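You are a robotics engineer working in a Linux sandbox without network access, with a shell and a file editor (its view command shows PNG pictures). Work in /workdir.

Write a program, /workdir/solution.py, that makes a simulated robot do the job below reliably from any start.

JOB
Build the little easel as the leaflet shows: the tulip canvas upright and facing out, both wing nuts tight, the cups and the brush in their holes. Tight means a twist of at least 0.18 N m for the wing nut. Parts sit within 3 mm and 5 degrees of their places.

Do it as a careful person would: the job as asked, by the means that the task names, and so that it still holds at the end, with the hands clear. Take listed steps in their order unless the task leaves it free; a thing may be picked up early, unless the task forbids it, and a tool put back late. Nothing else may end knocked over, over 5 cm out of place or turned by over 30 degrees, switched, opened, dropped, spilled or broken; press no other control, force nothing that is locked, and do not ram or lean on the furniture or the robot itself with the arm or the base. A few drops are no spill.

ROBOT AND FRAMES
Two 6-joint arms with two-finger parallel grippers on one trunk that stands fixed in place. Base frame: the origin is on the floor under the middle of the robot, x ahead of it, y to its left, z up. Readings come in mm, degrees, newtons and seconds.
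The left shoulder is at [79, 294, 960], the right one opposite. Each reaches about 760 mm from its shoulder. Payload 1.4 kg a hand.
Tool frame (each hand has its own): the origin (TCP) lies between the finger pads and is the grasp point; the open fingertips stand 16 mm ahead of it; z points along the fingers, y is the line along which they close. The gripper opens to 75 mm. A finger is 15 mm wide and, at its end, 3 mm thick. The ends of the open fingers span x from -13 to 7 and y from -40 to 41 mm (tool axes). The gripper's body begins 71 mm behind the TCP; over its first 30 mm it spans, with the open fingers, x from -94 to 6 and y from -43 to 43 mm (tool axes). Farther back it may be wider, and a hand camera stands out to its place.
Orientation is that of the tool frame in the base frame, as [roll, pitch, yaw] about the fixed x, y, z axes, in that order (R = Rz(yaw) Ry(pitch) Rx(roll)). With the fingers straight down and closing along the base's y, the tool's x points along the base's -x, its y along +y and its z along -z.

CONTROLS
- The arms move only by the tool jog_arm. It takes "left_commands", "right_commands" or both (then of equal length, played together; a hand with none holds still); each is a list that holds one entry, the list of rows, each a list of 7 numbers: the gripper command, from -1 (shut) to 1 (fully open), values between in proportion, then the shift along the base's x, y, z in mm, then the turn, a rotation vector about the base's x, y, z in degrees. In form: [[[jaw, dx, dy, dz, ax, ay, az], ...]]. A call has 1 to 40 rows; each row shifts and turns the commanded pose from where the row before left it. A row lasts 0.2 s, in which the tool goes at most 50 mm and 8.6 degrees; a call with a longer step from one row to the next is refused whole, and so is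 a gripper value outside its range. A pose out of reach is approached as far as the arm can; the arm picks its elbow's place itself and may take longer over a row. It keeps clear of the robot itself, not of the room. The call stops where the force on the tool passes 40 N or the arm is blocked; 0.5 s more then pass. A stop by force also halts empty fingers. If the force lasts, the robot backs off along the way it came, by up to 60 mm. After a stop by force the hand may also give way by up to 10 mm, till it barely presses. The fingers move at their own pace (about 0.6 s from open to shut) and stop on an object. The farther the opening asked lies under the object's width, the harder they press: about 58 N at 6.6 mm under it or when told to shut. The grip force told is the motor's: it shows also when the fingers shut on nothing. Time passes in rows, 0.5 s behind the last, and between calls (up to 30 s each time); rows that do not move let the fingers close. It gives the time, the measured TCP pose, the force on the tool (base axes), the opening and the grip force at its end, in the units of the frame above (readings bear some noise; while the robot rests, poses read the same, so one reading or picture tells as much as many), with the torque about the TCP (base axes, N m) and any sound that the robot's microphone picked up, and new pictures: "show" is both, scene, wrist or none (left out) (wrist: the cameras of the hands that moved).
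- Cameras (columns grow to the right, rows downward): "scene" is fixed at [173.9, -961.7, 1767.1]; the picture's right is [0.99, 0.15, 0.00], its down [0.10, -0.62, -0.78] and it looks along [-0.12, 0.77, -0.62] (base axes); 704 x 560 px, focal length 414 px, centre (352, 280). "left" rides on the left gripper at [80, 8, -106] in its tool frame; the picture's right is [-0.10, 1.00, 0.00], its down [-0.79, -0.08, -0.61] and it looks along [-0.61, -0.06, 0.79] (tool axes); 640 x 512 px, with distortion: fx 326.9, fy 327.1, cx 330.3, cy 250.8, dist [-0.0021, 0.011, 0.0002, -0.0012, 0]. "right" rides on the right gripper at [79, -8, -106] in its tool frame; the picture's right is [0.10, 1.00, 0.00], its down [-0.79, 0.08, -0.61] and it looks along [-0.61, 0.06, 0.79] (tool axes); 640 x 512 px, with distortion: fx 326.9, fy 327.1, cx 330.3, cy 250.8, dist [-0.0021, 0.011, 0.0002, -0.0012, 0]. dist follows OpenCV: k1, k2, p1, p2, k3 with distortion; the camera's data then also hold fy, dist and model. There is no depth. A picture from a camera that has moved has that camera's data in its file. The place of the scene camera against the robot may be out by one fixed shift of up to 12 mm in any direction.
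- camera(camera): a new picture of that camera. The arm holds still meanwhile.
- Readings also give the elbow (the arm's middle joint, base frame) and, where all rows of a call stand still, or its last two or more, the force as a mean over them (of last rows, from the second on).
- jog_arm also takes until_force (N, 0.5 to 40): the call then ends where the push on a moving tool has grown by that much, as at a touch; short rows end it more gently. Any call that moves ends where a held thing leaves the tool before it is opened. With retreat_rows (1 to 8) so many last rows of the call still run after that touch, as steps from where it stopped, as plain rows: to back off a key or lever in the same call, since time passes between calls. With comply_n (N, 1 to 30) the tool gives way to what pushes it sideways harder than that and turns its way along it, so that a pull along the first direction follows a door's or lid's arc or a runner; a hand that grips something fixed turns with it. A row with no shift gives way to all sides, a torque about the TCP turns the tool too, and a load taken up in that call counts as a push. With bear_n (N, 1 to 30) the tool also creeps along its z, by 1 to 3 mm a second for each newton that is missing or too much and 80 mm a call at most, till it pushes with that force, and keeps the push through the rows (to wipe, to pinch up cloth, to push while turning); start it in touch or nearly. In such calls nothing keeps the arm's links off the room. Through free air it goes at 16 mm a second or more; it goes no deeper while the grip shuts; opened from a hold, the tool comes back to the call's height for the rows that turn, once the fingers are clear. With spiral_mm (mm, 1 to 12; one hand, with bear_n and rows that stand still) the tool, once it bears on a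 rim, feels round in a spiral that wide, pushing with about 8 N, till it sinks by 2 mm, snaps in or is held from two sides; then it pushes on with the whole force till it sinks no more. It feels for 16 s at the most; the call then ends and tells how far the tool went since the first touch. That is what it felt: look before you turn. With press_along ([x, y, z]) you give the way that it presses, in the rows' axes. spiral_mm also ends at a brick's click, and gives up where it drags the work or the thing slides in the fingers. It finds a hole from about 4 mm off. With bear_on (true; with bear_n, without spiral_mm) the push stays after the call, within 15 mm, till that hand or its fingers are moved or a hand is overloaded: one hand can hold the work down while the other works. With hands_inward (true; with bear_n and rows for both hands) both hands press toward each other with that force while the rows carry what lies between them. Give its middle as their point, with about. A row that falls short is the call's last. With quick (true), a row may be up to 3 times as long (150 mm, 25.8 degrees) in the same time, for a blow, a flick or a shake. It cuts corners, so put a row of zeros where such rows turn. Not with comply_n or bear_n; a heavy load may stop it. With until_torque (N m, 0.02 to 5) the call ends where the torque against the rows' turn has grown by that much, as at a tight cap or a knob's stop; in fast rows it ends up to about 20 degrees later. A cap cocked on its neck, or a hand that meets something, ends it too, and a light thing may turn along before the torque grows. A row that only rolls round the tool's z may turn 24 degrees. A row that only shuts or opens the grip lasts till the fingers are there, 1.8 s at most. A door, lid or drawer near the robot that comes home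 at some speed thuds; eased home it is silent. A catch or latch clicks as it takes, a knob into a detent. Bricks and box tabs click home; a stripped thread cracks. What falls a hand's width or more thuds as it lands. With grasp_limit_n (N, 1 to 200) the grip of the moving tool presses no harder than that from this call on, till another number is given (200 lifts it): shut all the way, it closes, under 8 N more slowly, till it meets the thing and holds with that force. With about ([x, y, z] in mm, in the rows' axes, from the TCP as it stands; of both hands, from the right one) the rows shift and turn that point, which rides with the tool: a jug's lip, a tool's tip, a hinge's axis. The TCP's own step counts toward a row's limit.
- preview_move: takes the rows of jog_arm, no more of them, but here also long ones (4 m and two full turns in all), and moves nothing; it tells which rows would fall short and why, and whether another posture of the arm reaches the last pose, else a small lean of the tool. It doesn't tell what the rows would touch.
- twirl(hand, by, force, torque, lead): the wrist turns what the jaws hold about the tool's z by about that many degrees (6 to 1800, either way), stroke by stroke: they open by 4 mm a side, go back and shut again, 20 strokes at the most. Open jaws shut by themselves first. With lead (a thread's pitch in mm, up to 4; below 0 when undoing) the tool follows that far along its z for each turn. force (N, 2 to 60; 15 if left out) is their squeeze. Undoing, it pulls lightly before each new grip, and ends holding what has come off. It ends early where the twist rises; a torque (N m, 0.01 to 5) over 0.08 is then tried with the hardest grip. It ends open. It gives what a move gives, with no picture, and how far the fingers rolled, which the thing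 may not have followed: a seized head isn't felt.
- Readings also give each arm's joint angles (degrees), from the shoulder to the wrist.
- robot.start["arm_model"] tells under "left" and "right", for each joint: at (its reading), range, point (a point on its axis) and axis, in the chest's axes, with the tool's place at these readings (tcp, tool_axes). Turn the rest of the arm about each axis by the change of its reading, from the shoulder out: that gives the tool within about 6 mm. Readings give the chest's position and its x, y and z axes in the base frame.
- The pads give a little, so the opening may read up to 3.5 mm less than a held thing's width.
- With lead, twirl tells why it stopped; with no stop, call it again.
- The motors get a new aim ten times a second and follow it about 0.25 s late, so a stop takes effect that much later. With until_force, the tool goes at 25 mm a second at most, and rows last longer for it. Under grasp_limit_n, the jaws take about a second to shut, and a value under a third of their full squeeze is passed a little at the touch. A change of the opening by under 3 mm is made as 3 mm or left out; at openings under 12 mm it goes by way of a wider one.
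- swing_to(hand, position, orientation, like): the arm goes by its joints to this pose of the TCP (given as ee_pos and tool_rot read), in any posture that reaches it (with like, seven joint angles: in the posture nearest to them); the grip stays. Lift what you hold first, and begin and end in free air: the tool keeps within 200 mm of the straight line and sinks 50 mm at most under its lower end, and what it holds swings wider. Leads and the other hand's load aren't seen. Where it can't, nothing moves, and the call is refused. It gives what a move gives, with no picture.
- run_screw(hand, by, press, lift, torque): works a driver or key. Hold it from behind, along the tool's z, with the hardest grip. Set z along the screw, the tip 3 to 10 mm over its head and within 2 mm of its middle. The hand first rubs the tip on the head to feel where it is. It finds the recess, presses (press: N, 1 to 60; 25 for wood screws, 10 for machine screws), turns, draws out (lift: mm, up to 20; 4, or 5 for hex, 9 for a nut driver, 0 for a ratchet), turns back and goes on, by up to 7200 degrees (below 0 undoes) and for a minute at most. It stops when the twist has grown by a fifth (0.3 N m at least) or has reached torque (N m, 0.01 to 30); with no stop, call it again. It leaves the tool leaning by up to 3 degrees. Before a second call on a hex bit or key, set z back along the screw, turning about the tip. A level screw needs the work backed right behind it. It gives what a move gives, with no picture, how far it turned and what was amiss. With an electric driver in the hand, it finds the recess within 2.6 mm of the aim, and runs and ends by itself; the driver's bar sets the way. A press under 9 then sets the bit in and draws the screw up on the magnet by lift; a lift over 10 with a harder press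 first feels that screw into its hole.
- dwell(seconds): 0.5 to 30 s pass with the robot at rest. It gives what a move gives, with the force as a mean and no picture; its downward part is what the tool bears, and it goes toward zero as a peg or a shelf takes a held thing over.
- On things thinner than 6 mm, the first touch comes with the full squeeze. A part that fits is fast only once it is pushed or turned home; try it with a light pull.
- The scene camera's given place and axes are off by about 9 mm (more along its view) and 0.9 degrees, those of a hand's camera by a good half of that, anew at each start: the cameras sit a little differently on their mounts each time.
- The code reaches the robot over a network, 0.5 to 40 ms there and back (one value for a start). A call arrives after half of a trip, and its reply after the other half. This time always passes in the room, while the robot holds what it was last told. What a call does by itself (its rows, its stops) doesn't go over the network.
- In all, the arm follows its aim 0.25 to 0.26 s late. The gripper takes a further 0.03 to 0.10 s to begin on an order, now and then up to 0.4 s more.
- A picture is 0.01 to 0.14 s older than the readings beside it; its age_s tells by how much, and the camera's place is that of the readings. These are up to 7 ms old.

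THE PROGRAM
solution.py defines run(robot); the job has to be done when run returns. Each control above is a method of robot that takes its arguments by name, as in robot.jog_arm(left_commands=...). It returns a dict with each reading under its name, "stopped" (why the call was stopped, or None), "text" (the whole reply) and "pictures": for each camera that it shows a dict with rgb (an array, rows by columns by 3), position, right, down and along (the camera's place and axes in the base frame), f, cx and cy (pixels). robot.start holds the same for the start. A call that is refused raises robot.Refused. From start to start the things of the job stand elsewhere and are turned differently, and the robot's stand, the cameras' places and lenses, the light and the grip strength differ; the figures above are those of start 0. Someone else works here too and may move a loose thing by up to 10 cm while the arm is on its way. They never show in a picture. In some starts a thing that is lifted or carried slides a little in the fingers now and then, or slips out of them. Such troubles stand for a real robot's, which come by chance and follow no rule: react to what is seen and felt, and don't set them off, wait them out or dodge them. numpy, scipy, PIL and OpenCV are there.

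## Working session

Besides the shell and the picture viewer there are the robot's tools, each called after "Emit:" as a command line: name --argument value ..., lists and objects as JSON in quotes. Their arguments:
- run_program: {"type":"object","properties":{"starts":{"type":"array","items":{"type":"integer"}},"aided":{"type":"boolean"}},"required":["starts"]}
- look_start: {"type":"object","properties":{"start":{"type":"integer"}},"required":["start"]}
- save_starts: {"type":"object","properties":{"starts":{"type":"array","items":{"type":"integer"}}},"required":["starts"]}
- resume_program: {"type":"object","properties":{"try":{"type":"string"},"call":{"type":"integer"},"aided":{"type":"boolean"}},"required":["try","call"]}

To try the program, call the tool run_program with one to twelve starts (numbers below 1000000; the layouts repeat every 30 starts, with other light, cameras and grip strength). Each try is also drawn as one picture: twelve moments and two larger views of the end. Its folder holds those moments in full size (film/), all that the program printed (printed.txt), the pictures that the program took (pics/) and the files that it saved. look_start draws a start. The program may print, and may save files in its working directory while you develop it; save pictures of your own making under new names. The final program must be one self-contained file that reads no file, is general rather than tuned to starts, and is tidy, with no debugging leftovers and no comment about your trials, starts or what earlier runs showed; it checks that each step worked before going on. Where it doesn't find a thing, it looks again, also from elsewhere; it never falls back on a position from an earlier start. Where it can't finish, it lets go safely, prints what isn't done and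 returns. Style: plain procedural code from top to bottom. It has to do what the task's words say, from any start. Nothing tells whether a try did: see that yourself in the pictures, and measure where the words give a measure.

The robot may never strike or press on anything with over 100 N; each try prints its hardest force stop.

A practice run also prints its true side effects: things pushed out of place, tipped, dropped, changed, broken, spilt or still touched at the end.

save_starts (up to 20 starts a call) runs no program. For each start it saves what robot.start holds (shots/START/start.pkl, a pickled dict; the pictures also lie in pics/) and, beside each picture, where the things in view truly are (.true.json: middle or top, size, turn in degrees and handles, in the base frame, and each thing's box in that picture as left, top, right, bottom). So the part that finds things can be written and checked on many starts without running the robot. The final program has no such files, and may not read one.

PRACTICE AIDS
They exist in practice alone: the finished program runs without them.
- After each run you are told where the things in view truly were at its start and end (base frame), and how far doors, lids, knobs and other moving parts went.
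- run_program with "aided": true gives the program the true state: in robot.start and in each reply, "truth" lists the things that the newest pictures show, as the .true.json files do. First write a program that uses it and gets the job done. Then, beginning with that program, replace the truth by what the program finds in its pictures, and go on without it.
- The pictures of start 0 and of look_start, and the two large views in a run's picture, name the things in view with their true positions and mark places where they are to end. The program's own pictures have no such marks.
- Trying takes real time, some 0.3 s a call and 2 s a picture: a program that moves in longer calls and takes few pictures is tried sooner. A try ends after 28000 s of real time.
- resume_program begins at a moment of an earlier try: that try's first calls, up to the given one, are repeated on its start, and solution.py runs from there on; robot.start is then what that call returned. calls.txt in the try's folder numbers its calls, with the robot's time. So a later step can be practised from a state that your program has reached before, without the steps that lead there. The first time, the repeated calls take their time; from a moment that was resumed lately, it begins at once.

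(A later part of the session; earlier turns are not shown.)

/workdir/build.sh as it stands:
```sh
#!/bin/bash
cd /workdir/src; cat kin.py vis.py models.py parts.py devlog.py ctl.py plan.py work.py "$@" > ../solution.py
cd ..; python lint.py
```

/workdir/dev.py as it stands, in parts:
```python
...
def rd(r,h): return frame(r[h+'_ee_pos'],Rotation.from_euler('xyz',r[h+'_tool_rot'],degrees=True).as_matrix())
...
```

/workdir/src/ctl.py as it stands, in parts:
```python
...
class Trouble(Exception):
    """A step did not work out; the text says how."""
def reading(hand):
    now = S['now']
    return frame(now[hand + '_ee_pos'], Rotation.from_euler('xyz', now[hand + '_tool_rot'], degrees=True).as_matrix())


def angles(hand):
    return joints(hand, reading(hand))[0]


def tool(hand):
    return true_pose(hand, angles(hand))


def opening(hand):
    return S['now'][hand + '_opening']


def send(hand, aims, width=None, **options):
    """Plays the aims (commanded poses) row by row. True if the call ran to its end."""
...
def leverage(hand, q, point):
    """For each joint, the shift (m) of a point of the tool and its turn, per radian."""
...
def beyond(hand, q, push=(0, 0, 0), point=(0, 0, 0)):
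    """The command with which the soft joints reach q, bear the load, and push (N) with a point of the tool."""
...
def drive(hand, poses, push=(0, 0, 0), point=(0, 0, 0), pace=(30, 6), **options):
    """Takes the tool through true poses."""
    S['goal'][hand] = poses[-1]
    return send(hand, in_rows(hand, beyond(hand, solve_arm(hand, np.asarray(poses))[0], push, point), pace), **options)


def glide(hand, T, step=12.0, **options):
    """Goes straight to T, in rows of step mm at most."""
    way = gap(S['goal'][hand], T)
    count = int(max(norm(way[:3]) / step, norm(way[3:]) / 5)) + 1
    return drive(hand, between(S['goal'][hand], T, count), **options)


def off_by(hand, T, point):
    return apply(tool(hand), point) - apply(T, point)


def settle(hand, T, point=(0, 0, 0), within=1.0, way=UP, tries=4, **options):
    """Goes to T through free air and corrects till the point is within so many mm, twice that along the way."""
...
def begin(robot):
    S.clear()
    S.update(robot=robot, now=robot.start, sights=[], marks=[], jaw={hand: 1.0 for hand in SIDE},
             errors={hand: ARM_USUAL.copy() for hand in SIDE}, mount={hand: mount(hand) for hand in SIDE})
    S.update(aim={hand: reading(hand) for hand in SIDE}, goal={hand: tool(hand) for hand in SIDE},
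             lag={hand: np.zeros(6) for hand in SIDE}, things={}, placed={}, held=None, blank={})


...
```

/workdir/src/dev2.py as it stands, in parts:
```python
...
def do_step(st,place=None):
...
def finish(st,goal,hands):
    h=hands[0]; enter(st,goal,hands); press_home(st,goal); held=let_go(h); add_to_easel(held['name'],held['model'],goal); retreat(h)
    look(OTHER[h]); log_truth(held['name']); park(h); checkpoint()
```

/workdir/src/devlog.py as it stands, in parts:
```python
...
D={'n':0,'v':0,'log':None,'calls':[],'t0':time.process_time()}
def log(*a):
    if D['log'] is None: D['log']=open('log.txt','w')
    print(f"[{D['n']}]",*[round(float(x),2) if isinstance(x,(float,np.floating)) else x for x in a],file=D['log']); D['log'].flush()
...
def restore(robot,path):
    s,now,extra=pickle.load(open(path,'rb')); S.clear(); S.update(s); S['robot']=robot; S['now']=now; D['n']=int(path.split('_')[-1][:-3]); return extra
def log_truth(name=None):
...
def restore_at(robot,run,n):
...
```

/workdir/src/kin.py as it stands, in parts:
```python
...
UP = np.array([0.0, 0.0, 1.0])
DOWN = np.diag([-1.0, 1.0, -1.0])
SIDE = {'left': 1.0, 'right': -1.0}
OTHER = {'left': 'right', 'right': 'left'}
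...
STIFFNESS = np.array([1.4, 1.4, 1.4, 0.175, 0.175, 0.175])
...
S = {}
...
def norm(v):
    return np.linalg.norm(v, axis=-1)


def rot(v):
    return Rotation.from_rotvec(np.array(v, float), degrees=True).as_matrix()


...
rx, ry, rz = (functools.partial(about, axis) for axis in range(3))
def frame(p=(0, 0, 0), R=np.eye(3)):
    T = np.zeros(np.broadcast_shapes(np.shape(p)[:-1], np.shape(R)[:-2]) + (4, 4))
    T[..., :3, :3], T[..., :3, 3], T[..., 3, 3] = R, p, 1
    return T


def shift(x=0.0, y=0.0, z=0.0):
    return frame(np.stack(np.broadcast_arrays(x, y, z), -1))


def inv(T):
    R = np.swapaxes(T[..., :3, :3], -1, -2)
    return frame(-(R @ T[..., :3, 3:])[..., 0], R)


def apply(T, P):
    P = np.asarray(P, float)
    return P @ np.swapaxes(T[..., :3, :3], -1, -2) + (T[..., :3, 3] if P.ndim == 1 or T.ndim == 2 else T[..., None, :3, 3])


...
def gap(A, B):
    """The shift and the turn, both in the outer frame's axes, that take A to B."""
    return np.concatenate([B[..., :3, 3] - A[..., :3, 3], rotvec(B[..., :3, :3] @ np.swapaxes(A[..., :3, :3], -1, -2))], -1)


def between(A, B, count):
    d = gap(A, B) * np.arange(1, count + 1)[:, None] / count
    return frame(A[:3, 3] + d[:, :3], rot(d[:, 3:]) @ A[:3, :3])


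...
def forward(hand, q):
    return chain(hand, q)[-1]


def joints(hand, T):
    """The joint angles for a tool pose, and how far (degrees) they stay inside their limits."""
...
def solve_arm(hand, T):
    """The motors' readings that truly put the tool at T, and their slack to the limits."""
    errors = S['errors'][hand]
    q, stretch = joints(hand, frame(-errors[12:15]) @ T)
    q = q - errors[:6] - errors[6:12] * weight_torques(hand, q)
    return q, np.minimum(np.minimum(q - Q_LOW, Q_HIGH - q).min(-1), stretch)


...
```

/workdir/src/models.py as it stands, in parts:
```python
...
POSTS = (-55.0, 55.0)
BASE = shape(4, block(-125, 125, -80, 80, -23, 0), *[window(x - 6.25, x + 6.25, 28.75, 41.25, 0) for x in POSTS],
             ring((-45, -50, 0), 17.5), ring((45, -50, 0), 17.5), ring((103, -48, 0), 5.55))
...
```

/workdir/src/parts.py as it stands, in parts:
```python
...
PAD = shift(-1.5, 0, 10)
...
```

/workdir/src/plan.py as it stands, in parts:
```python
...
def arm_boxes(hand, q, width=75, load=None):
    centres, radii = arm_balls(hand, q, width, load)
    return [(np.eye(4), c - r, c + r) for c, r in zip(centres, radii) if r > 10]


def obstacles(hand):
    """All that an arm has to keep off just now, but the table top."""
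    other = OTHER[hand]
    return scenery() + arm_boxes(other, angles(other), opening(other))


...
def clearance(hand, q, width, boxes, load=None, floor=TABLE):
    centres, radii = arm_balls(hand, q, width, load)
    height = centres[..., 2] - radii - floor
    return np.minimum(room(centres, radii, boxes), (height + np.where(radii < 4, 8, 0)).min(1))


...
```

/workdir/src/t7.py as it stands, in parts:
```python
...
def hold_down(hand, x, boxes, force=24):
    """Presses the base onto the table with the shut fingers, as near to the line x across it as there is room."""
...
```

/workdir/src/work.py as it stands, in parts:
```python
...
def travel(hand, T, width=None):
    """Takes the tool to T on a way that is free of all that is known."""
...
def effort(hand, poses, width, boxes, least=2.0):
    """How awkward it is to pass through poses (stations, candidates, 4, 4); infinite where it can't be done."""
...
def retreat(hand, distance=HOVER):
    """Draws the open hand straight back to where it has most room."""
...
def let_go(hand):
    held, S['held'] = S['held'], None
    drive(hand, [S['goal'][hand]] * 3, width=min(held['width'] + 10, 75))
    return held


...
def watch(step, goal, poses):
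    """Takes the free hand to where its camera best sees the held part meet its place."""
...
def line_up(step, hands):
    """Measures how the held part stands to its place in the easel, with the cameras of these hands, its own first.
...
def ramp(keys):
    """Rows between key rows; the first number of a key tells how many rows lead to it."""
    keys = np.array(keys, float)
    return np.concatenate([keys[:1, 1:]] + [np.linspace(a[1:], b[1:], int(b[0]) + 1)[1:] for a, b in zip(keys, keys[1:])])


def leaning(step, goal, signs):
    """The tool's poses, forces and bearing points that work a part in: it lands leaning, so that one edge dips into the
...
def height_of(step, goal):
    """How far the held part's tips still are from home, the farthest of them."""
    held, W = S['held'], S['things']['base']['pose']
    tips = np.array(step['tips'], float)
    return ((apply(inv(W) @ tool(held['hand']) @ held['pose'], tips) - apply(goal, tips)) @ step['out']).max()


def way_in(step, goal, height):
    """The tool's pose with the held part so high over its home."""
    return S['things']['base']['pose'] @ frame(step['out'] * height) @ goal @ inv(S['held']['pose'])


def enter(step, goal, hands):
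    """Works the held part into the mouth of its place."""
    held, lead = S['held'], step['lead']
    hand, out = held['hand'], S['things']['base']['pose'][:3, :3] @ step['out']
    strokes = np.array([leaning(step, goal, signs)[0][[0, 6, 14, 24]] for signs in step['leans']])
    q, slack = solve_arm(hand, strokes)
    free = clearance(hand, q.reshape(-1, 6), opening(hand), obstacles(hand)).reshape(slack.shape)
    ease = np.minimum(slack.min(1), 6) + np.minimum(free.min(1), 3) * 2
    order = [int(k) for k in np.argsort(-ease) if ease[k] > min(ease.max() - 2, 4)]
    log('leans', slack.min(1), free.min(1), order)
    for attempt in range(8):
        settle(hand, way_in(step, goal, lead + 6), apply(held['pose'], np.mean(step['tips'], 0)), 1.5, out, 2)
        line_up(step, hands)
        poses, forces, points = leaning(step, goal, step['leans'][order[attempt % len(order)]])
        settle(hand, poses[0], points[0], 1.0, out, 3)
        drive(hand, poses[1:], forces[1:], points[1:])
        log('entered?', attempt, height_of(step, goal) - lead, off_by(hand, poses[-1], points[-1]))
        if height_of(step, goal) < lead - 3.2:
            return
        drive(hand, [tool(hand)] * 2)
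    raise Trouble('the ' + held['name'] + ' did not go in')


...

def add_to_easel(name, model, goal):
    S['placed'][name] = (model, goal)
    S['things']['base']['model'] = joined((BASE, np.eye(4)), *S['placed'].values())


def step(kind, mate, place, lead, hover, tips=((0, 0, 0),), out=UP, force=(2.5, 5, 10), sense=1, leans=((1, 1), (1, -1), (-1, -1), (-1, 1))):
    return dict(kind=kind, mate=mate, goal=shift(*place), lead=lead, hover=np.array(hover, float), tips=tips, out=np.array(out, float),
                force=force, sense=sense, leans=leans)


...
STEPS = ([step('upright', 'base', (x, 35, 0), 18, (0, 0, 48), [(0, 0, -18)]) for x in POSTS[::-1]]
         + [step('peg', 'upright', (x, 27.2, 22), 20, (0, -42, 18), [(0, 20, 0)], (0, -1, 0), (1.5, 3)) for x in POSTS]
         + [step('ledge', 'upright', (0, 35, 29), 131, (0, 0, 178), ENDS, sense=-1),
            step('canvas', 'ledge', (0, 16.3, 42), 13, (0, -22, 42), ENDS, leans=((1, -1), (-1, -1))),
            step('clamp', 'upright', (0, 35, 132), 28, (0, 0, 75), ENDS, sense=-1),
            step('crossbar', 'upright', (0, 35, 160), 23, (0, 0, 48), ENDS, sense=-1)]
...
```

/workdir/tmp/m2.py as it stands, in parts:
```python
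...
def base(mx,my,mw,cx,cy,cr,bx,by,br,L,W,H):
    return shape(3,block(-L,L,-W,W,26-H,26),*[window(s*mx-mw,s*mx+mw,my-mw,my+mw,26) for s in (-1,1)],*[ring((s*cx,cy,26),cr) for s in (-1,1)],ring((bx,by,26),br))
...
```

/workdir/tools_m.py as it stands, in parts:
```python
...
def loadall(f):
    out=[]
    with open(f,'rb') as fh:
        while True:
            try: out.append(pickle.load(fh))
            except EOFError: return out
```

```bash
cd /workdir && ls runs/02[0-3]*/state*; grep -v "fit " runs/023*/log.txt | cut -c1-170 | head -30; cat > src/t6.py <<'EOF'
def run(robot):
    e=restore_at(robot,'023',161); st=STEPS[2]; goal=e['goal']; hands=e['hands']
    h=hands[0]; held=S['held']; W=S['things']['base']['pose']; out=W[:3,:3]@st['out']; tip=apply(held['pose'],(0,20,0))
    glide(h,way_in(st,goal,45),4); S['lag'][h]=np.zeros(6); rng=np.random.default_rng(0)
    T=way_in(st,goal,32)
    def rep(tag): log(tag,off_by(h,T,tip),solve_arm(h,T)[0]-angles(h),S['lag'][h])
    for k in range(5):
        drive(h,np.concatenate([between(T,frame(out*8)@T,2),between(frame(out*8)@T,T,5)])); rep('again')
    for k in range(4):
        S['lag'][h]+=solve_arm(h,T)[0]-angles(h)
        drive(h,np.concatenate([between(T,frame(out*8)@T,2),between(frame(out*8)@T,T,5)])); rep('learn')
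    S['lag'][h]=np.zeros(6)
    for amp,per,n in ((.7,1,12),(.5,2,8),(.5,2,12)):
      for k in range(4):
        drive(h,[frame(rng.normal(0,3,3),rot(rng.normal(0,1,3)))@frame(-T[:3,3])@T@shift()*0+frame(T[:3,3]+rng.normal(0,3,3),rot(rng.normal(0,1,3))@T[:3,:3]),T])
        q=beyond(h,solve_arm(h,T)[0]); a=np.repeat(np.linspace(amp,.08,n)*(-1.0)**np.arange(n),per)
        send(h,forward(h,q+np.r_[a,0][:,None]*[1,1,-1,1,1,1])); rep('dither %s %s %s'%(amp,per,n))
EOF
./build.sh dev2.py t6.py
```

```text
runs/020_start63/state_108.pk
runs/020_start63/state_123.pk
runs/020_start63/state_146.pk
runs/020_start63/state_190.pk
runs/020_start63/state_205.pk
runs/020_start63/state_233.pk
runs/020_start63/state_261.pk
runs/020_start63/state_276.pk
runs/020_start63/state_291.pk
runs/020_start63/state_54.pk
runs/020_start63/state_67.pk
runs/020_start63/state_81.pk
runs/020_start63/state_95.pk
runs/020_start74/state_106.pk
runs/020_start74/state_54.pk
runs/020_start74/state_66.pk
runs/020_start74/state_79.pk
runs/020_start74/state_93.pk
runs/021_start63/state_122.pk
runs/022_start63/state_122.pk
runs/023_start63/state_122.pk
[108] === MOVE peg 1 left 2.81 0.0 True
[114]   settle [ 1.88 -0.36  2.61] [0.61 0.64 0.37]
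[116]   settle [0.79 0.36 0.98] [-0.82  0.8  -0.94]
[117] gripped peg 1 12.7 50.9 [-0.42  0.5  -0.75]
[120] watch 25 [0.86 0.96] [ 350.68 -106.56  855.26]
[122] line_up [-0.3  -1.72  0.93  0.15  0.25 -0.13  0.   -0.78  0.03 -1.06  0.02 -0.05] [0.46 0.75 0.34 0.56 0.49 0.61]
[124]   settle [-1.35  1.05  0.84] [-0.66  0.75  0.02]
[126] line_up [ 1.74  0.46  0.44 -0.1   0.03 -0.05  0.   -0.14  0.1  -0.71  0.01  0.  ] [0.38 0.62 0.29 0.59 0.51 0.61]
[126] near tip [ 1.26 -3.85 -0.32] felt [ 0.16  0.47 -0.66] [-1.7, 0.0, 0.3] [([443.0, -29.0, 753.0], -92.0, 0), ([448.0, 25.0, 787.0], -91.0, 1)]
[129]   settle [ 0.21 -1.08  1.57] [ 0.22 -1.    0.98] [ 0.23 -1.1   0.98]
[131] line_up [ 1.64  0.76 -0.38 -0.32 -0.1   0.02 -0.03 -0.29  0.31 -0.49 -0.03  0.06] [0.39 0.69 0.29 0.55 0.62 0.59]
[131] lean tip [-1.3  -4.64 -1.85] felt [-0.03 -0.07 -0.22] [-0.6, -0.1, 0.3] [([443.0, -29.0, 753.0], -92.0, 0), ([448.0, 26.0, 788.0], -87.0, 4)]
[134] line_up [ 0.85 -1.14 -0.88 -0.07 -0.11 -0.02 -0.04 -0.42  0.13 -0.61  0.02  0.07] [0.38 0.74 0.28 0.58 0.62 0.58]
[134] row 15 tip [-2.02 -1.89 -3.24] felt [-0.84  0.96  1.38] [-2.3, 0.8, 0.3] [([443.0, -29.0, 753.0], -92.0, 0), ([452.0, 26.0, 787.0], -86.0, 5)]
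[137] line_up [ 2.05 -1.12 -0.52  0.05 -0.1   0.05 -0.01 -0.14  0.11 -0.48  0.01  0.03] [0.39 0.66 0.29 0.6  0.62 0.61]
[137] row 40 tip [-0.82 -1.32 -4.71] felt [0.29 1.2  1.67] [-4.6, 3.2, 0.4] [([443.0, -29.0, 753.0], -92.0, 0), ([452.0, 27.0, 783.0], -92.0, 0)]
[140] line_up [ 2.26 -1.34 -0.67  0.06 -0.04  0.03 -0.02 -0.28  0.08 -0.46  0.    0.05] [0.41 0.67 0.3  0.61 0.62 0.61]
[140] push 2 tip [-0.96 -1.25 -4.57] felt [0.09 2.59 2.31] [-3.3, 1.6, -0.2] [([443.0, -29.0, 753.0], -92.0, 0), ([452.0, 27.0, 784.0], -92.0, 0)]
[143] line_up [ 2.86 -2.27 -0.7  -0.07 -0.14  0.02 -0.04 -0.48  0.12 -0.54  0.    0.04] [0.4  0.66 0.29 0.6  0.62 0.61]
[143] push 4 tip [-0.96 -1.32 -4.16] felt [0.45 3.79 2.24] [-4.7, -0.2, 4.2] [([444.0, -29.0, 753.0], -92.0, 0), ([453.0, 26.0, 784.0], -92.0, 0)]
[148]   settle [ 0.2   0.68 -6.41] [ 1.44  0.19 -1.27] [-0.04  1.63 -0.98] [-0.42  1.04 -0.88]
[150] line_up [-0.23  0.76 -0.24 -0.2   0.02  0.03 -0.   -0.1   0.01 -0.84 -0.01  0.02] [0.36 0.6  0.28 0.57 0.45 0.56]
[150] near tip [-4.06 -3.05 -0.63] felt [ 0.5  -0.85  0.15] [1.3, 0.5, -0.8] [([444.0, -29.0, 753.0], -92.0, 0), ([450.0, 30.0, 787.0], -92.0, 1)]
[153]   settle [ 1.21 -1.47  4.98] [-0.47  0.15  1.33] [-0.39  0.36  1.16]
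[155] line_up [-0.08  0.63  0.42 -0.16  0.16  0.12 -0.04 -0.1   0.11 -0.59  0.    0.08] [0.37 0.67 0.33 0.58 0.47 0.55]
[155] lean tip [-2.47 -5.62  4.2 ] felt [ 0.46 -0.07 -0.48] [0.4, 0.3, 1.1] [([444.0, -29.0, 753.0], -92.0, 0), ([448.0, 27.0, 790.0], -86.0, 6)]
[158] line_up [-0.88  0.08  0.09  0.17 -0.05  0.01 -0.04  0.13  0.24 -0.16  0.02  0.07] [0.4  0.74 0.34 0.65 0.62 0.59]
[158] row 15 tip [0.79 0.49 0.61] felt [ 2.32 -1.98 -1.1 ] [-1.9, 1.9, 1.2] [([444.0, -29.0, 753.0], -92.0, 0), ([454.0, 23.0, 786.0], -87.0, 6)]
[161] line_up [ 1.48 -2.07 -1.61 -0.27 -0.15 -0.07 -0.04 -0.18  0.24 -0.47 -0.04  0.  ] [0.4  0.71 0.32 0.66 0.62 0.63]
[161] row 40 tip [ 0.72  1.14 -0.37] felt [-0.6   1.43  0.62] [-2.1, 1.2, 0.3] [([444.0, -29.0, 753.0], -92.0, 0), ([456.0, 25.0, 788.0], -92.0, 1)]
```

Emit:
resume_program --try "023_start63" --call 161 --aided true

```text
start 63: the program ran to its end; ended at 327 s after 34 calls; force stops 0; side effects: hframe peg0 is still touched; picture: runs/027_start63/film.png
truly, at the start (base frame, mm): easel base middle [443.0, -30.0, 753.0], turned -92.0 degrees; canvas ledge middle [437.0, -279.0, 753.0], turned 79.0 degrees; tulip canvas middle [525.0, 210.0, 790.0], turned -90.0 degrees; canvas clamp middle [593.0, 126.0, 746.0], turned 76.0 degrees; easel crossbar middle [580.0, -169.0, 746.0], turned -71.0 degrees; red paintbrush middle [515.0, -230.0, 809.0], turned -90.0 degrees; easel upright middle [347.0, 257.0, 748.0], turned 94.0 degrees; ledge peg middle [445.0, 149.0, 747.0], turned -40.0 degrees; washer middle [515.0, -285.0, 757.0], turned -90.0 degrees; dipper cup middle [279.0, -216.0, 761.0], turned 87.0 degrees; easel upright middle [249.0, 245.0, 748.0], turned 89.0 degrees; ledge peg middle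 [596.0, -57.0, 747.0], turned -142.0 degrees; washer middle [515.0, -330.0, 757.0], turned -90.0 degrees; dipper cup middle [350.0, -314.0, 761.0], turned 113.0 degrees; wing nut middle [275.0, -273.0, 748.0], turned 11.0 degrees; wing nut middle [323.0, 77.0, 748.0], turned -180.0 degrees
truly, at the end (base frame, mm): easel base middle [444.0, -29.0, 753.0], turned -92.0 degrees; canvas ledge middle [437.0, -279.0, 753.0], turned 79.0 degrees; tulip canvas middle [525.0, 210.0, 790.0], turned -90.0 degrees; canvas clamp middle [593.0, 126.0, 746.0], turned 76.0 degrees; easel crossbar middle [580.0, -169.0, 746.0], turned -71.0 degrees; red paintbrush middle [515.0, -230.0, 809.0], turned -90.0 degrees; easel upright middle [477.0, -85.0, 848.0], turned 88.0 degrees; ledge peg middle [441.0, 28.0, 785.0], turned -92.0 degrees; easel upright middle [481.0, 25.0, 848.0], turned 88.0 degrees; ledge peg middle [596.0, -57.0, 747.0], turned -142.0 degrees; wing nut middle [323.0, 77.0, 748.0], turned -180.0 degrees; leaflet middle [754.0, 34.0, 873.0], turned -91.0 degrees
```

```bash
cd /workdir && cat runs/027*/log.txt | cut -c1-170
```

```text
[163] again [-0.54  1.21  1.18] [ 0.02  0.36 -0.32  0.   -0.1  -0.2 ] [0. 0. 0. 0. 0. 0.]
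[164] again [-0.31  0.12  0.23] [-0.08  0.05 -0.19  0.24 -0.2  -0.29] [0. 0. 0. 0. 0. 0.]
[165] again [-0.46  0.91 -0.48] [ 0.02  0.03 -0.18  0.07 -0.07 -0.2 ] [0. 0. 0. 0. 0. 0.]
[166] again [-1.61  0.14 -0.09] [-0.21  0.13 -0.31  0.11 -0.25 -0.41] [0. 0. 0. 0. 0. 0.]
[167] again [-1.03  1.22 -0.1 ] [-0.03  0.19 -0.45  0.27 -0.13 -0.25] [0. 0. 0. 0. 0. 0.]
[168] learn [-1.07  0.4  -0.79] [-0.05  0.04 -0.32  0.28  0.05  0.12] [-0.03  0.19 -0.45  0.27 -0.13 -0.25]
[169] learn [ 0.96 -0.13  1.07] [ 0.09  0.1  -0.01  0.19  0.05  0.03] [-0.08  0.23 -0.77  0.55 -0.08 -0.13]
[170] learn [-0.71 -0.5  -0.08] [-0.14  0.03 -0.26  0.4  -0.1  -0.17] [ 0.01  0.33 -0.78  0.74 -0.03 -0.1 ]
[171] learn [-0.6   1.09 -1.18] [ 0.01 -0.09  0.04 -0.3  -0.06 -0.03] [-0.13  0.36 -1.03  1.15 -0.13 -0.27]
[173] dither 0.7 1 12 [-1.69  1.51 -2.03] [ 0.06  0.06 -0.69  0.61  0.2  -0.21] [0. 0. 0. 0. 0. 0.]
[175] dither 0.7 1 12 [-2.13  0.95 -2.77] [-0.18 -0.18 -0.67  0.82 -0.2  -0.18] [0. 0. 0. 0. 0. 0.]
[177] dither 0.7 1 12 [-2.47  2.78 -2.76] [-0.04  0.01 -0.8   0.51 -0.16 -0.28] [0. 0. 0. 0. 0. 0.]
[179] dither 0.7 1 12 [-1.61  1.44 -1.82] [-0.1  -0.03 -0.75  0.88 -0.2  -0.05] [0. 0. 0. 0. 0. 0.]
[181] dither 0.5 2 8 [-1.89  2.34 -2.79] [ 0.04 -0.05 -0.73  0.63  0.03 -0.04] [0. 0. 0. 0. 0. 0.]
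[183] dither 0.5 2 8 [-1.32  2.09 -1.5 ] [ 0.18  0.18 -0.62  0.36  0.32 -0.11] [0. 0. 0. 0. 0. 0.]
[185] dither 0.5 2 8 [-1.71  2.42 -1.83] [ 0.17  0.21 -0.92  0.77  0.32  0.03] [0. 0. 0. 0. 0. 0.]
[187] dither 0.5 2 8 [-0.67  1.65 -0.09] [ 0.12  0.25 -0.48  0.27  0.11 -0.14] [0. 0. 0. 0. 0. 0.]
[189] dither 0.5 2 12 [-1.84  2.53 -1.67] [ 0.02  0.15 -0.93  0.84 -0.07 -0.  ] [0. 0. 0. 0. 0. 0.]
[191] dither 0.5 2 12 [-2.04  2.43 -1.27] [-0.01  0.23 -0.93  0.75 -0.09 -0.03] [0. 0. 0. 0. 0. 0.]
[193] dither 0.5 2 12 [-2.03  1.74 -1.08] [-0.07  0.2  -0.8   0.63 -0.11 -0.14] [0. 0. 0. 0. 0. 0.]
[195] dither 0.5 2 12 [-2.81  2.32 -2.16] [ 0.02  0.23 -0.93  0.56  0.22  0.02] [0. 0. 0. 0. 0. 0.]
```

```bash
cd /workdir && cat > tmp/f2.py <<'EOF'
exec(open('/workdir/dev.py').read())
cs=loadall('runs/027_start63/calls.pk')
for c in cs:
    h=c['hand']; n=c['now']; q=joints(h,rd(n,h))[0]; cmd=joints(h,c['aims'])[0]
    w=-np.r_[n[h+'_force'],n[h+'_ft_torque']]
    tq=leverage(h,q,(0,0,0))@w
    print(c['n'],'mine',(cmd[2]-q),'implied',tq/STIFFNESS,'cart',gap(rd(n,h),c['aims'][2]))
EOF
python tmp/f2.py | cut -c1-170; sed -n 160,166p runs/027*/calls.txt | cut -c1-400
```

```text
162 mine [ 0.23 -0.2  -0.06 -0.17  0.16  0.09] implied [ 0.33 -0.99 -0.84 -2.76  0.14  0.39] cart [ 0.14 -2.27  2.32 -0.32 -0.38 -0.07]
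163 mine [ 0.02  0.35 -0.32 -0.02 -0.09 -0.2 ] implied [ 0.47  0.08 -0.23 -0.93 -1.92  0.3 ] cart [ 0.64 -1.13 -0.99  0.11  0.04 -0.21]
164 mine [-0.08  0.05 -0.19  0.22 -0.19 -0.29] implied [-0.53 -0.13  0.34  1.58  2.01 -0.94] cart [ 0.44 -0.03  0.01  0.18  0.13 -0.23]
165 mine [ 0.02  0.03 -0.19  0.04 -0.06 -0.2 ] implied [ 0.04  0.12 -0.5  -2.16 -0.97  0.25] cart [ 0.54 -0.83  0.61  0.04 -0.06 -0.18]
166 mine [-0.21  0.12 -0.32  0.09 -0.24 -0.41] implied [-0.17 -0.21 -0.47 -1.88  0.25 -0.18] cart [ 1.74 -0.03  0.31  0.11  0.04 -0.21]
167 mine [-0.03  0.18 -0.45  0.25 -0.12 -0.25] implied [-0.15  0.08  0.09  0.32  0.22 -0.26] cart [ 1.14 -1.13  0.31  0.11  0.04 -0.21]
168 mine [-0.08  0.22 -0.77  0.53 -0.07 -0.13] implied [-0.32 -0.14 -0.14 -0.66  0.73  0.03] cart [ 2.16 -1.58  1.06  0.05  0.02 -0.05]
169 mine [ 0.01  0.32 -0.78  0.72 -0.02 -0.1 ] implied [ 0.06 -0.22 -0.43 -1.75 -0.28  0.2 ] cart [ 1.19 -1.42  0.01  0.26  0.18 -0.09]
170 mine [-0.13  0.35 -1.04  1.13 -0.12 -0.27] implied [-0.17  0.03 -0.23 -1.05  0.02  0.09] cart [ 1.91 -0.87  0.16  0.46  0.35 -0.13]
171 mine [-0.11  0.26 -1.    0.82 -0.19 -0.3 ] implied [-0.32  0.47  0.1   0.13 -0.01  0.04] cart [ 2.43 -1.8   1.22  0.2   0.14 -0.2 ]
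172 mine [ 0.29 -0.17 -1.03  1.21  0.3  -0.1 ] implied [ 0.31  0.17  0.19  0.86 -0.72 -0.05] cart [ 1.24 -3.43  4.21  0.23 -0.17 -0.15]
173 mine [ 0.06  0.05 -0.7   0.59  0.21 -0.21] implied [-0.13 -0.06 -0.61 -2.83 -0.33  0.62] cart [ 1.74 -1.53  2.11  0.23 -0.17 -0.05]
174 mine [-0.03  0.08 -0.84  0.9  -0.28  0.03] implied [-0.25  0.19  0.07  0.11  0.3   0.28] cart [ 1.34 -2.23  1.51 -0.07  0.25 -0.14]
175 mine [-0.18 -0.19 -0.68  0.8  -0.19 -0.18] implied [ 0.12 -0.13 -0.45 -1.92 -0.51  0.53] cart [ 2.24 -0.93  3.01 -0.01  0.05 -0.06]
176 mine [-0.1  -0.06 -0.73  0.52 -0.28 -0.17] implied [ 0.08 -0.29 -0.4  -1.48 -0.24  0.08] cart [ 2.34 -2.33  2.81 -0.21 -0.04 -0.19]
177 mine [-0.04  0.   -0.81  0.49 -0.15 -0.28] implied [-0.13  0.52  0.39  1.22 -0.31  0.2 ] cart [ 2.54 -2.63  2.91 -0.09 -0.15 -0.24]
178 mine [ 0.12  0.1  -0.9   0.68  0.12 -0.33] implied [-0.11 -0.08  0.19  0.81  0.67 -0.08] cart [ 1.94 -2.73  2.51  0.23 -0.17 -0.25]
179 mine [-0.1  -0.04 -0.75  0.86 -0.19 -0.05] implied [ 0.08  0.32  0.3   1.1  -0.3  -0.11] cart [ 1.74 -1.43  2.11 -0.01  0.15 -0.06]
180 mine [-0.09  0.19 -1.24  1.37 -0.03 -0.04] implied [ 0.11  0.08 -0.15 -0.64 -0.64  0.18] cart [ 2.54 -1.73  1.91  0.25  0.23  0.05]
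181 mine [ 0.04 -0.06 -0.74  0.61  0.04 -0.04] implied [ 0.05  0.12  0.05  0.2  -0.28  0.01] cart [ 1.94 -2.33  2.91 -0.09 -0.15 -0.04]
182 mine [ 0.42  0.1  -0.95  0.99  0.3  -0.13] implied [ 0.15 -0.32 -1.01 -3.94 -1.09  0.31] cart [ 0.24 -3.73  2.21  0.36 -0.07 -0.3 ]
183 mine [ 0.18  0.17 -0.63  0.34  0.32 -0.11] implied [-0.03  0.09  0.22  0.91  0.04 -0.2 ] cart [ 1.34 -2.13  1.51  0.16 -0.26 -0.03]
184 mine [ 0.2   0.42 -1.28  1.37  0.24 -0.01] implied [ 0.24  0.16 -0.13 -0.56 -1.25  0.41] cart [ 1.24 -2.63  0.61  0.5   0.22 -0.04]
185 mine [ 0.17  0.2  -0.93  0.75  0.33  0.03] implied [-0.19  0.21  0.39  1.62  0.55 -0.4 ] cart [ 1.74 -2.53  1.91  0.16 -0.17  0.07]
186 mine [ 0.01  0.14 -0.68  0.15  0.14 -0.23] implied [ 0.66 -0.14 -0.81 -3.12 -2.44  0.75] cart [ 2.64 -2.23  2.21 -0.04 -0.35 -0.06]
187 mine [ 0.12  0.24 -0.49  0.25  0.12 -0.14] implied [ 0.14 -0.25 -0.24 -0.99 -0.23  0.09] cart [ 0.74 -1.63  0.21  0.17 -0.07 -0.13]
188 mine [-0.05  0.24 -0.99  0.83  0.02 -0.15] implied [ 0.36 -0.22 -0.84 -3.18 -1.54  0.31] cart [ 2.44 -1.83  1.51  0.18  0.03 -0.03]
189 mine [ 0.02  0.14 -0.94  0.82 -0.06 -0.  ] implied [-0.1  -0.06 -0.02 -0.09  0.37 -0.04] cart [ 1.94 -2.53  1.91 -0.01  0.05 -0.06]
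190 mine [-0.01  0.11 -0.77  0.55 -0.06 -0.29] implied [-0.17  0.68  0.73  2.61  0.41 -0.25] cart [ 2.04 -2.03  1.91  0.11 -0.06 -0.21]
191 mine [-0.01  0.22 -0.94  0.72 -0.08 -0.03] implied [ 0.03  0.03  0.02  0.07 -0.02  0.05] cart [ 2.14 -2.43  1.51 -0.01  0.05 -0.06]
192 mine [ 0.19  0.3  -1.03  0.91 -0.02  0.  ] implied [ 0.01 -0.02 -0.87 -3.53 -1.07  0.15] cart [ 1.04 -3.43  1.01  0.12  0.14 -0.21]
193 mine [-0.07  0.19 -0.81  0.61 -0.1  -0.14] implied [ 0.06 -0.18 -0.34 -1.32 -0.12  0.27] cart [ 2.14 -1.73  1.31  0.05  0.04 -0.08]
194 mine [-0.1   0.51 -1.13  0.69 -0.2  -0.31] implied [ 0.15 -0.04 -0.45 -1.96 -1.11  0.45] cart [ 2.84 -2.43  0.31  0.18  0.13 -0.23]
195 mine [ 0.02  0.22 -0.94  0.53  0.23  0.02] implied [ 0.13 -0.21 -0.21 -0.75 -0.22  0.09] cart [ 2.84 -2.43  2.21 -0.03 -0.25  0.14]
160 245.3 s camera
161 245.3 s camera
162 247.5 s jog_arm
163 249.4 s jog_arm
164 251.4 s jog_arm
165 253.3 s jog_arm
166 255.3 s jog_arm
```

```bash
cd /workdir && python - <<'EOF'
s=open('/workdir/src/t7.py').read()
s=s[:s.index("def run(robot)")]+'''def run(robot):
    e=restore_at(robot,'023',122); st=STEPS[2]; goal=e['goal']; hands=e['hands']
    h=hands[0]; held=S['held']; W=S['things']['base']['pose']; out=W[:3,:3]@st['out']
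    def rep(tag):
        line_up(st,hands[:1]); X=inv(S['things']['base']['pose'])@tool(h)@held['pose']; log('R',tag,'tip',apply(X,(0,20,0))-apply(goal,(0,0,0)),[(t['centre'],t['tilt']) for t in D['truth'] if t['name'] in('ledge peg',) and t['centre'][2]>750 or t['name']=='easel upright' and t['centre'][1]>0])
        return height_of(st,goal)
    tip=apply(held['pose'],(0,20,0))
    o=OTHER[h]
    boxes=obstacles(o)
    def twisted(T,a): return frame(apply(T,tip),rot(np.multiply.outer(a,out)))@frame(-apply(T,tip))@T
    for a in (-7,7): boxes+=arm_boxes(h,solve_arm(h,twisted(way_in(st,goal,0),a))[0],15)
    hold_down(o,goal[0,3],boxes,26); rng=np.random.default_rng(1)
    for n in range(21):
        mode='ABC'[n%3]; err=rng.normal(0,.6,3)*[1,0,1]; g=frame(err)@goal
        settle(h,way_in(st,g,26),tip,1.0,out,3); line_up(st,hands[:1]); tip=apply(held['pose'],(0,20,0))
        if mode=='A':
            settle(h,way_in(st,g,24),tip,.7,out,5)
            k=ramp([(0,24,0),(5,19,0),(3,19,2)]); drive(h,way_in(st,g,k[:,:1]),-out*k[:,1:],tip)
        if mode=='B':
            poses,forces,points=leaning(st,g,st['leans'][n//3%4]); settle(h,poses[0],points[0],1.0,out,3); drive(h,poses[1:],forces[1:],points[1:])
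        if mode=='C':
            settle(h,way_in(st,g,22),tip,1,out,3)
            send(h,np.array([S['aim'][h]]*3),bear_n=6,spiral_mm=3,press_along=list(-out)); log(S['now']['stopped'],[l for l in S['now']['text'].split('\\n') if 'mm' in l]); S['aim'][h]=reading(h)
        log('first',height_of(st,g),off_by(h,way_in(st,g,20),tip))
        if mode!='C':
            k=ramp([(0,0,2),(2,0,4),(3,6,5),(3,-6,5),(3,6,5),(3,-6,5),(2,0,4),(3,0,0)]); T=way_in(st,g,19)
            drive(h,twisted(T,k[:,0]),-out*k[:,1:],tip)
        if rep(mode+str(err.round(1)))<17.5:
            k=ramp([(0,0,2),(2,0,4)]+[(3,6,6),(3,-6,6)]*3+[(2,0,2),(3,0,0)]); drive(h,twisted(way_in(st,goal,21),k[:,0]),out*k[:,1:],tip)
'''
open('/workdir/src/t7.py','w').write(s)
EOF
./build.sh dev2.py t7.py; python -c "
import numpy as np
exec(open('/workdir/src/kin.py').read())
print(frame(np.array([0,1.,0])*np.ones((5,1))).shape)"
```

```text
(5, 4, 4)
```

Emit:
resume_program --try "023_start63" --call 122 --aided true

```text
start 63: the program crashed; ended at 326 s after 66 calls; force stops 0; side effects: hframe base is still touched; hframe peg0 is still touched; picture: runs/028_start63/film.png
truly, at the start (base frame, mm): easel base middle [443.0, -30.0, 753.0], turned -92.0 degrees; canvas ledge middle [437.0, -279.0, 753.0], turned 79.0 degrees; tulip canvas middle [525.0, 210.0, 790.0], turned -90.0 degrees; canvas clamp middle [593.0, 126.0, 746.0], turned 76.0 degrees; easel crossbar middle [580.0, -169.0, 746.0], turned -71.0 degrees; red paintbrush middle [515.0, -230.0, 809.0], turned -90.0 degrees; easel upright middle [347.0, 257.0, 748.0], turned 94.0 degrees; ledge peg middle [445.0, 149.0, 747.0], turned -40.0 degrees; washer middle [515.0, -285.0, 757.0], turned -90.0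 degrees; dipper cup middle [279.0, -216.0, 761.0], turned 87.0 degrees; easel upright middle [249.0, 245.0, 748.0], turned 89.0 degrees; ledge peg middle [596.0, -57.0, 747.0], turned -142.0 degrees; washer middle [515.0, -330.0, 757.0], turned -90.0 degrees; dipper cup middle [350.0, -314.0, 761.0], turned 113.0 degrees; wing nut middle [275.0, -273.0, 748.0], turned 11.0 degrees; wing nut middle [323.0, 77.0, 748.0], turned -180.0 degrees
truly, at the end (base frame, mm): easel base middle [445.0, -29.0, 753.0], turned -93.0 degrees; canvas ledge middle [437.0, -279.0, 753.0], turned 79.0 degrees; tulip canvas middle [525.0, 210.0, 790.0], turned -90.0 degrees; canvas clamp middle [593.0, 126.0, 746.0], turned 76.0 degrees; easel crossbar middle [580.0, -169.0, 746.0], turned -71.0 degrees; easel upright middle [477.0, -85.0, 848.0], turned 87.0 degrees; ledge peg middle [454.0, 24.0, 784.0], turned -97.0 degrees; easel upright middle [484.0, 24.0, 849.0], turned 87.0 degrees; ledge peg middle [596.0, -57.0, 747.0], turned -142.0 degrees; washer middle [515.0, -330.0, 757.0], turned -90.0 degrees; leaflet middle [754.0, 34.0, 873.0], turned -91.0 degrees
Traceback (most recent call last):
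  File "solution.py", line 1610, in run
    if rep(mode+str(err.round(1)))<17.5:
       ~~~^^^^^^^^^^^^^^^^^^^^^^^^
  File "solution.py", line 1587, in rep
    line_up(st,hands[:1]); X=inv(S['things']['base']['pose'])@tool(h)@held['pose']; log('R',tag,'tip',apply(X,(0,20,0))-apply(goal,(0,0,0)),[(t['centre'],t['tilt']) for t in D['truth'] if t['name'] in('ledge peg',) and t['centre'][2]>750 or t['name']=='easel upright' and t['centre'][1]>0])
    ~~~~~~~^^^^^^^^^^^^^^
  File "solution.py", line 1349, in line_up
    raise Trouble('the easel is not where it was')
<run_path>.Trouble: the easel is not where it was
```

```bash
cd /workdir && grep -v "fit \|line_up\|settle" runs/028*/log.txt | cut -c1-190; grep "fit easel" runs/028*/log.txt | tail -8 | cut -c1-120
```

```text
[122] hold 5.95 [ 61.59 -26.     0.  ] [ 0.26  0.3  -0.92]
[125] held [-12.96  -1.71  -9.48] [-1.01  2.49  0.46] [ -8.38  -1.91 -22.67   0.12   0.01   0.04] [6.3, 1.0, 22.0]
[134] first 18.6 [1.42 0.41 1.76]
[136] R A[0.2 0.  0.2] tip [-0.14  2.56  0.93] [([456.0, 26.0, 788.0], 1), ([480.0, 27.0, 849.0], 1)]
[141] easel moved [1.03 2.16 0.6 ]
[145] first 20.63 [-0.56  2.54 -3.87]
[147] R B[-0.8  0.   0.3] tip [-2.49 -2.64 -4.45] [([451.0, 29.0, 783.0], 1), ([480.0, 25.0, 849.0], 0)]
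[155] None []
[155] first 20.8 [ -0.82  -0.67 -10.83]
[156] R C[-0.3  0.   0.2] tip [  1.81  -0.67 -10.82] [([451.0, 24.0, 778.0], 2), ([481.0, 25.0, 849.0], 1)]
[166] first 19.82 [0.22 1.53 4.51]
[168] R A[0.2 0.  0.3] tip [1.79 2.   7.28] [([452.0, 23.0, 794.0], 2), ([483.0, 22.0, 852.0], 2)]
[172] easel moved [-2.27 -2.35 -0.33]
[176] first 16.68 [3.34 0.28 1.44]
[178] R B[-0.4 -0.  -0.3] tip [0.24 2.96 0.39] [([456.0, 25.0, 788.0], 2), ([477.0, 25.0, 849.0], 2)]
[187] None []
[187] first 14.74 [ 5.32  1.61 -6.61]
[151]   fit easel n 350 sup 0.84 [-1.64 -1.24  0.4  -0.2   0.44 -0.2 ]
[156]   fit easel n 316 sup 0.87 [ 0.17  0.55  0.26 -0.06  0.32  0.09]
[160]   fit easel n 327 sup 0.82 [-0.82 -0.81  0.88 -0.13  0.31 -0.07]
[168]   fit easel n 347 sup 0.74 [ 0.01 -0.49  0.38 -0.19  0.26 -0.  ]
[172]   fit easel n 337 sup 0.81 [-2.27 -2.35 -0.1  -0.12  0.46 -0.33]
[178]   fit easel n 322 sup 0.82 [-0.62 -0.06 -0.06 -0.14  0.47 -0.11]
[183]   fit easel n 329 sup 0.83 [-0.25 -0.01  0.4  -0.13  0.32 -0.03]
[188]   fit easel n 308 sup 0.3 [-3.21  1.85  3.22  0.45 -0.2  -0.59]
```

```bash
cd /workdir
python - <<'EOF'
s=open('/workdir/src/work.py').read()
a=s.index("def enter(step, goal, hands):"); b=s.index("def add_to_easel")
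s=s[:a]+'''def turned(T, point, turns):
    """The tool's pose turned about one of its points by each of the rotation vectors."""
    return frame(apply(T, point), rot(turns)) @ frame(-apply(T, point)) @ T


def relax(hand):
    """Takes the strain off a hand that is held fast."""
    for _ in range(2):
        drive(hand, [tool(hand)] * 2)


def press_home(step, goal):
    """Pushes the entered part home, harder and with a wiggle where it sticks. True if it got there."""
    held, W = S['held'], S['things']['base']['pose']
    hand, out, tip = held['hand'], W[:3, :3] @ step['out'], apply(held['pose'], np.mean(step['tips'], 0))
    S['goal'][hand] = way_in(step, goal, max(min(height_of(step, goal), step['lead'] - 5), 0))
    glide(hand, way_in(step, goal, -1), 6, push=-out * min(step['force'], default=0) / 2, point=tip)
    log('home?', height_of(step, goal), off_by(hand, way_in(step, goal, 0), tip))
    T = way_in(step, goal, 0)
    wiggle = np.array([(1, 0), (0, 1), (-1, 0), (0, -1), (0, 0), (0, 0)]) @ [W[:3, 0], np.cross(out, W[:3, 0])] * 0.8
    for force in step['force']:
        drive(hand, turned(T, tip, wiggle), -out * force, tip, (6, 2))
        log('pushed', force, height_of(step, goal), off_by(hand, T, tip), gap(T, tool(hand))[3:], S['now'][hand + '_force'])
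        if height_of(step, goal) < 0.8:
            break
    drive(hand, [T] * 2, pace=(6, 2))
    log('eased', height_of(step, goal), off_by(hand, T, tip))
    return height_of(step, goal) < 3


def twist_home(step, goal):
    """Works the entered peg home by twisting it under a growing push. True if it got there."""
    held = S['held']
    hand, out, tip = held['hand'], S['things']['base']['pose'][:3, :3] @ step['out'], apply(held['pose'], step['tips'][0])
    for force in step['force']:
        before = height_of(step, goal)
        k = ramp([(0, 0, 0), (4, 0, force)] + [(3, 7, force), (3, -7, force)] * 3 + [(3, 0, force)])
        drive(hand, turned(way_in(step, goal, max(before - 2, 0)), tip, k[:, :1] * out), -k[:, 1:] * out, tip)
        drive(hand, [way_in(step, goal, height_of(step, goal) + force / 8)] * 5, -np.linspace(0.7, 0, 5)[:, None] * force * out, tip)
        line_up(step, [hand])
        height = height_of(step, goal)
        log('twisted', force, height, off_by(hand, way_in(step, goal, 0), tip))
        if height > step['lead'] - 3.5 or (height < 2 and before - height < 0.7):
            break
    return height < 2.5


def insert(step, goal, hands):
    """Works the held part into the mouth of its place and then home."""
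    held, lead = S['held'], step['lead']
    hand, out = held['hand'], S['things']['base']['pose'][:3, :3] @ step['out']
    strokes = np.array([leaning(step, goal, signs)[0][[0, 6, 14, 24]] for signs in step['leans']])
    q, slack = solve_arm(hand, strokes)
    free = clearance(hand, q.reshape(-1, 6), opening(hand), obstacles(hand)).reshape(slack.shape)
    ease = np.minimum(slack.min(1), 6) + np.minimum(free.min(1), 3) * 2
    order = [int(k) for k in np.argsort(-ease) if ease[k] > min(ease.max() - 2, 4)]
    log('leans', slack.min(1), free.min(1), order)
    for attempt in range(12):
        settle(hand, way_in(step, goal, lead + 6), apply(held['pose'], np.mean(step['tips'], 0)), 1.5, out, 2)
        line_up(step, hands)
        poses, forces, points = leaning(step, goal, step['leans'][order[attempt % len(order)]])
        settle(hand, poses[0], points[0], 1.0, out, 3)
        drive(hand, poses[1:], forces[1:], points[1:])
        log('entered?', attempt, height_of(step, goal) - lead, off_by(hand, poses[-1], points[-1]))
        if height_of(step, goal) < lead - step['bite'] and step['finish'](step, goal):
            return
        drive(hand, [tool(hand)] * 2)
    raise Trouble('the ' + held['name'] + ' did not go in')


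FINGERTIP = np.array([0.0, 0.0, 16.0])


def pressing_poses(hand, x, boxes, count=3000):
    """Tool poses with the shut fingers on the base, and their costs: least near the line x across the base."""
    W, chance = S['things']['base']['pose'], np.random.default_rng(0)
    spots = chance.uniform([-100, -62, 0], [100, 62, 0], (count, 3))
    heading = np.degrees(np.arctan2(W[1, 3] - 300 * SIDE[hand], W[0, 3] - 60))
    turns = rz(heading + chance.uniform(-100, 100, count)) @ ry(chance.uniform(-35, 15, count)) @ rx(chance.uniform(-30, 30, count))
    poses = frame(apply(W, spots)) @ turns @ frame(R=DOWN) @ frame(-FINGERTIP)
    cost = effort(hand, shift(z=np.array([10, 40]))[:, None] @ poses, 0, boxes, 7) + np.abs(spots[:, 0] - x) / 30
    cost += np.abs(leverage(hand, solve_arm(hand, poses)[0], FINGERTIP)[:, 3:, 2]).max(1) * 20
    for centre, axis, radius in BASE['rings']:
        cost[norm(spots - centre) < radius + 12] = np.inf
    return poses, cost


def hold_down(hand, step, goal):
    """Presses the base onto the table, out of the way of the hand that works."""
    boxes, W = obstacles(hand), S['things']['base']['pose']
    for height, turn in itertools.product((0, step['lead']), (-7, 7)):
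        T = turned(way_in(step, goal, height), PAD[:3, 3], W[:3, 1] * turn)
        boxes += arm_boxes(OTHER[hand], solve_arm(OTHER[hand], T)[0], 15)
    poses, cost = pressing_poses(hand, goal[0, 3], boxes)
    if np.isinf(cost.min()):
        raise Trouble('there is no room to hold the base down')
    T = poses[cost.argmin()]
    log('hold', cost.min(), apply(inv(W) @ T, FINGERTIP), T[:3, 2])
    travel(hand, shift(z=40) @ T, 0)
    settle(hand, shift(z=5) @ T, FINGERTIP, 1.5, tries=2)
    drive(hand, [T] * 13, -ramp([(0, 0), (2, 0), (10, 1)]) * (26 * UP + 3 * W[:3, 1]), FINGERTIP)
    S['pressing'] = hand


def stop_pressing():
    hand, S['pressing'] = S['pressing'], None
    if hand:
        T = S['goal'][hand]
        drive(hand, [T] * 6, -np.linspace(20, 0, 6)[:, None] * UP, FINGERTIP)
        glide(hand, shift(z=40) @ T, 8)


def bring(step, goal):
    """Takes the held part to just before its place, and the other hand to where it can help. Gives the hands that see it."""
    hand = S['held']['hand']
    travel(hand, S['things']['base']['pose'] @ frame(step['hover']) @ goal @ inv(S['held']['pose']))
    hands = [hand]
    if step['kind'] == 'peg':
        line_up(step, hands)
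        hold_down(OTHER[hand], step, goal)
    else:
        hands += watch(step, goal, [way_in(step, goal, 0), way_in(step, goal, step['lead'])])
        line_up(step, hands)
    return hands


'''+s[b:]
a=s.index("def step(kind")
s=s[:a]+'''def step(kind, mate, place, lead, hover, tips=((0, 0, 0),), out=UP, force=(2.5, 5, 10), sense=1, bite=3.2, finish=press_home,
         leans=((1, 1), (1, -1), (-1, -1), (-1, 1))):
    return dict(kind=kind, mate=mate, goal=shift(*place), lead=lead, hover=np.array(hover, float), tips=tips, out=np.array(out, float),
                force=force, sense=sense, bite=bite, finish=finish, leans=leans)


ENDS = [(x, 0, 0) for x in POSTS]
ONE_WAY = ((1, -1), (-1, -1))
STEPS = ([step('upright', 'base', (x, 35, 0), 18, (0, 0, 48), [(0, 0, -18)]) for x in POSTS[::-1]]
         + [step('peg', 'upright', (x, 27.2, 22), 20, (0, -42, 18), [(0, 20, 0)], (0, -1, 0), (7, 10, 12, 14, 16, 18, 20, 22),
                 bite=1.5, finish=twist_home, leans=ONE_WAY) for x in POSTS]
         + [step('ledge', 'upright', (0, 35, 29), 131, (0, 0, 178), ENDS, sense=-1),
            step('canvas', 'ledge', (0, 16.3, 42), 13, (0, -22, 42), ENDS, leans=ONE_WAY),
            step('clamp', 'upright', (0, 35, 132), 28, (0, 0, 75), ENDS, sense=-1),
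            step('crossbar', 'upright', (0, 35, 160), 23, (0, 0, 48), ENDS, sense=-1)]
         + [step('washer', 'upright', (x, 35, 175), 8, (0, 0, 33), force=(), sense=-1) for x in POSTS]
         + [step('nut', 'upright', (x, 35, 174), 9, (0, 0, 34), sense=-1) for x in POSTS]
         + [step('cup', 'base', (x, -50, -16), 16, (0, 0, 45)) for x in (-45, 45)] + [step('brush', 'base', (103, -48, -16), 16, (0, 0, 45))])
'''
open('/workdir/src/work.py','w').write(s)
s=open('/workdir/src/ctl.py').read()
s=s.replace("held=None, blank={})","held=None, pressing=None, blank={})")
open('/workdir/src/ctl.py','w').write(s)
s=open('/workdir/src/dev2.py').read()
s=s.replace("enter(st,goal,hands); press_home(st,goal); held=let_go(h); add_to_easel(held['name'],held['model'],goal); retreat(h)","insert(st,goal,hands); relax(h); held=let_go(h); add_to_easel(held['name'],held['model'],goal); retreat(h); stop_pressing()")
open('/workdir/src/dev2.py','w').write(s)
s=open('/workdir/src/devlog.py').read()
s=s.replace("S.clear(); S.update(s);","S.clear(); S['pressing']=None; S.update(s);")
open('/workdir/src/devlog.py','w').write(s)
EOF
cat > src/t5.py <<'EOF'
def run(robot):
    restore_at(robot,'020_start63',108)
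    try:
        for st in STEPS[2:6]+STEPS[7:10]: do_step(st)
    except Trouble as e: print('trouble',e); log('TROUBLE',e)
    print('calls',D['n'],'cpu',time.process_time()-D['t0'])
EOF
./build.sh dev2.py t5.py
```

```text
(no output)
```

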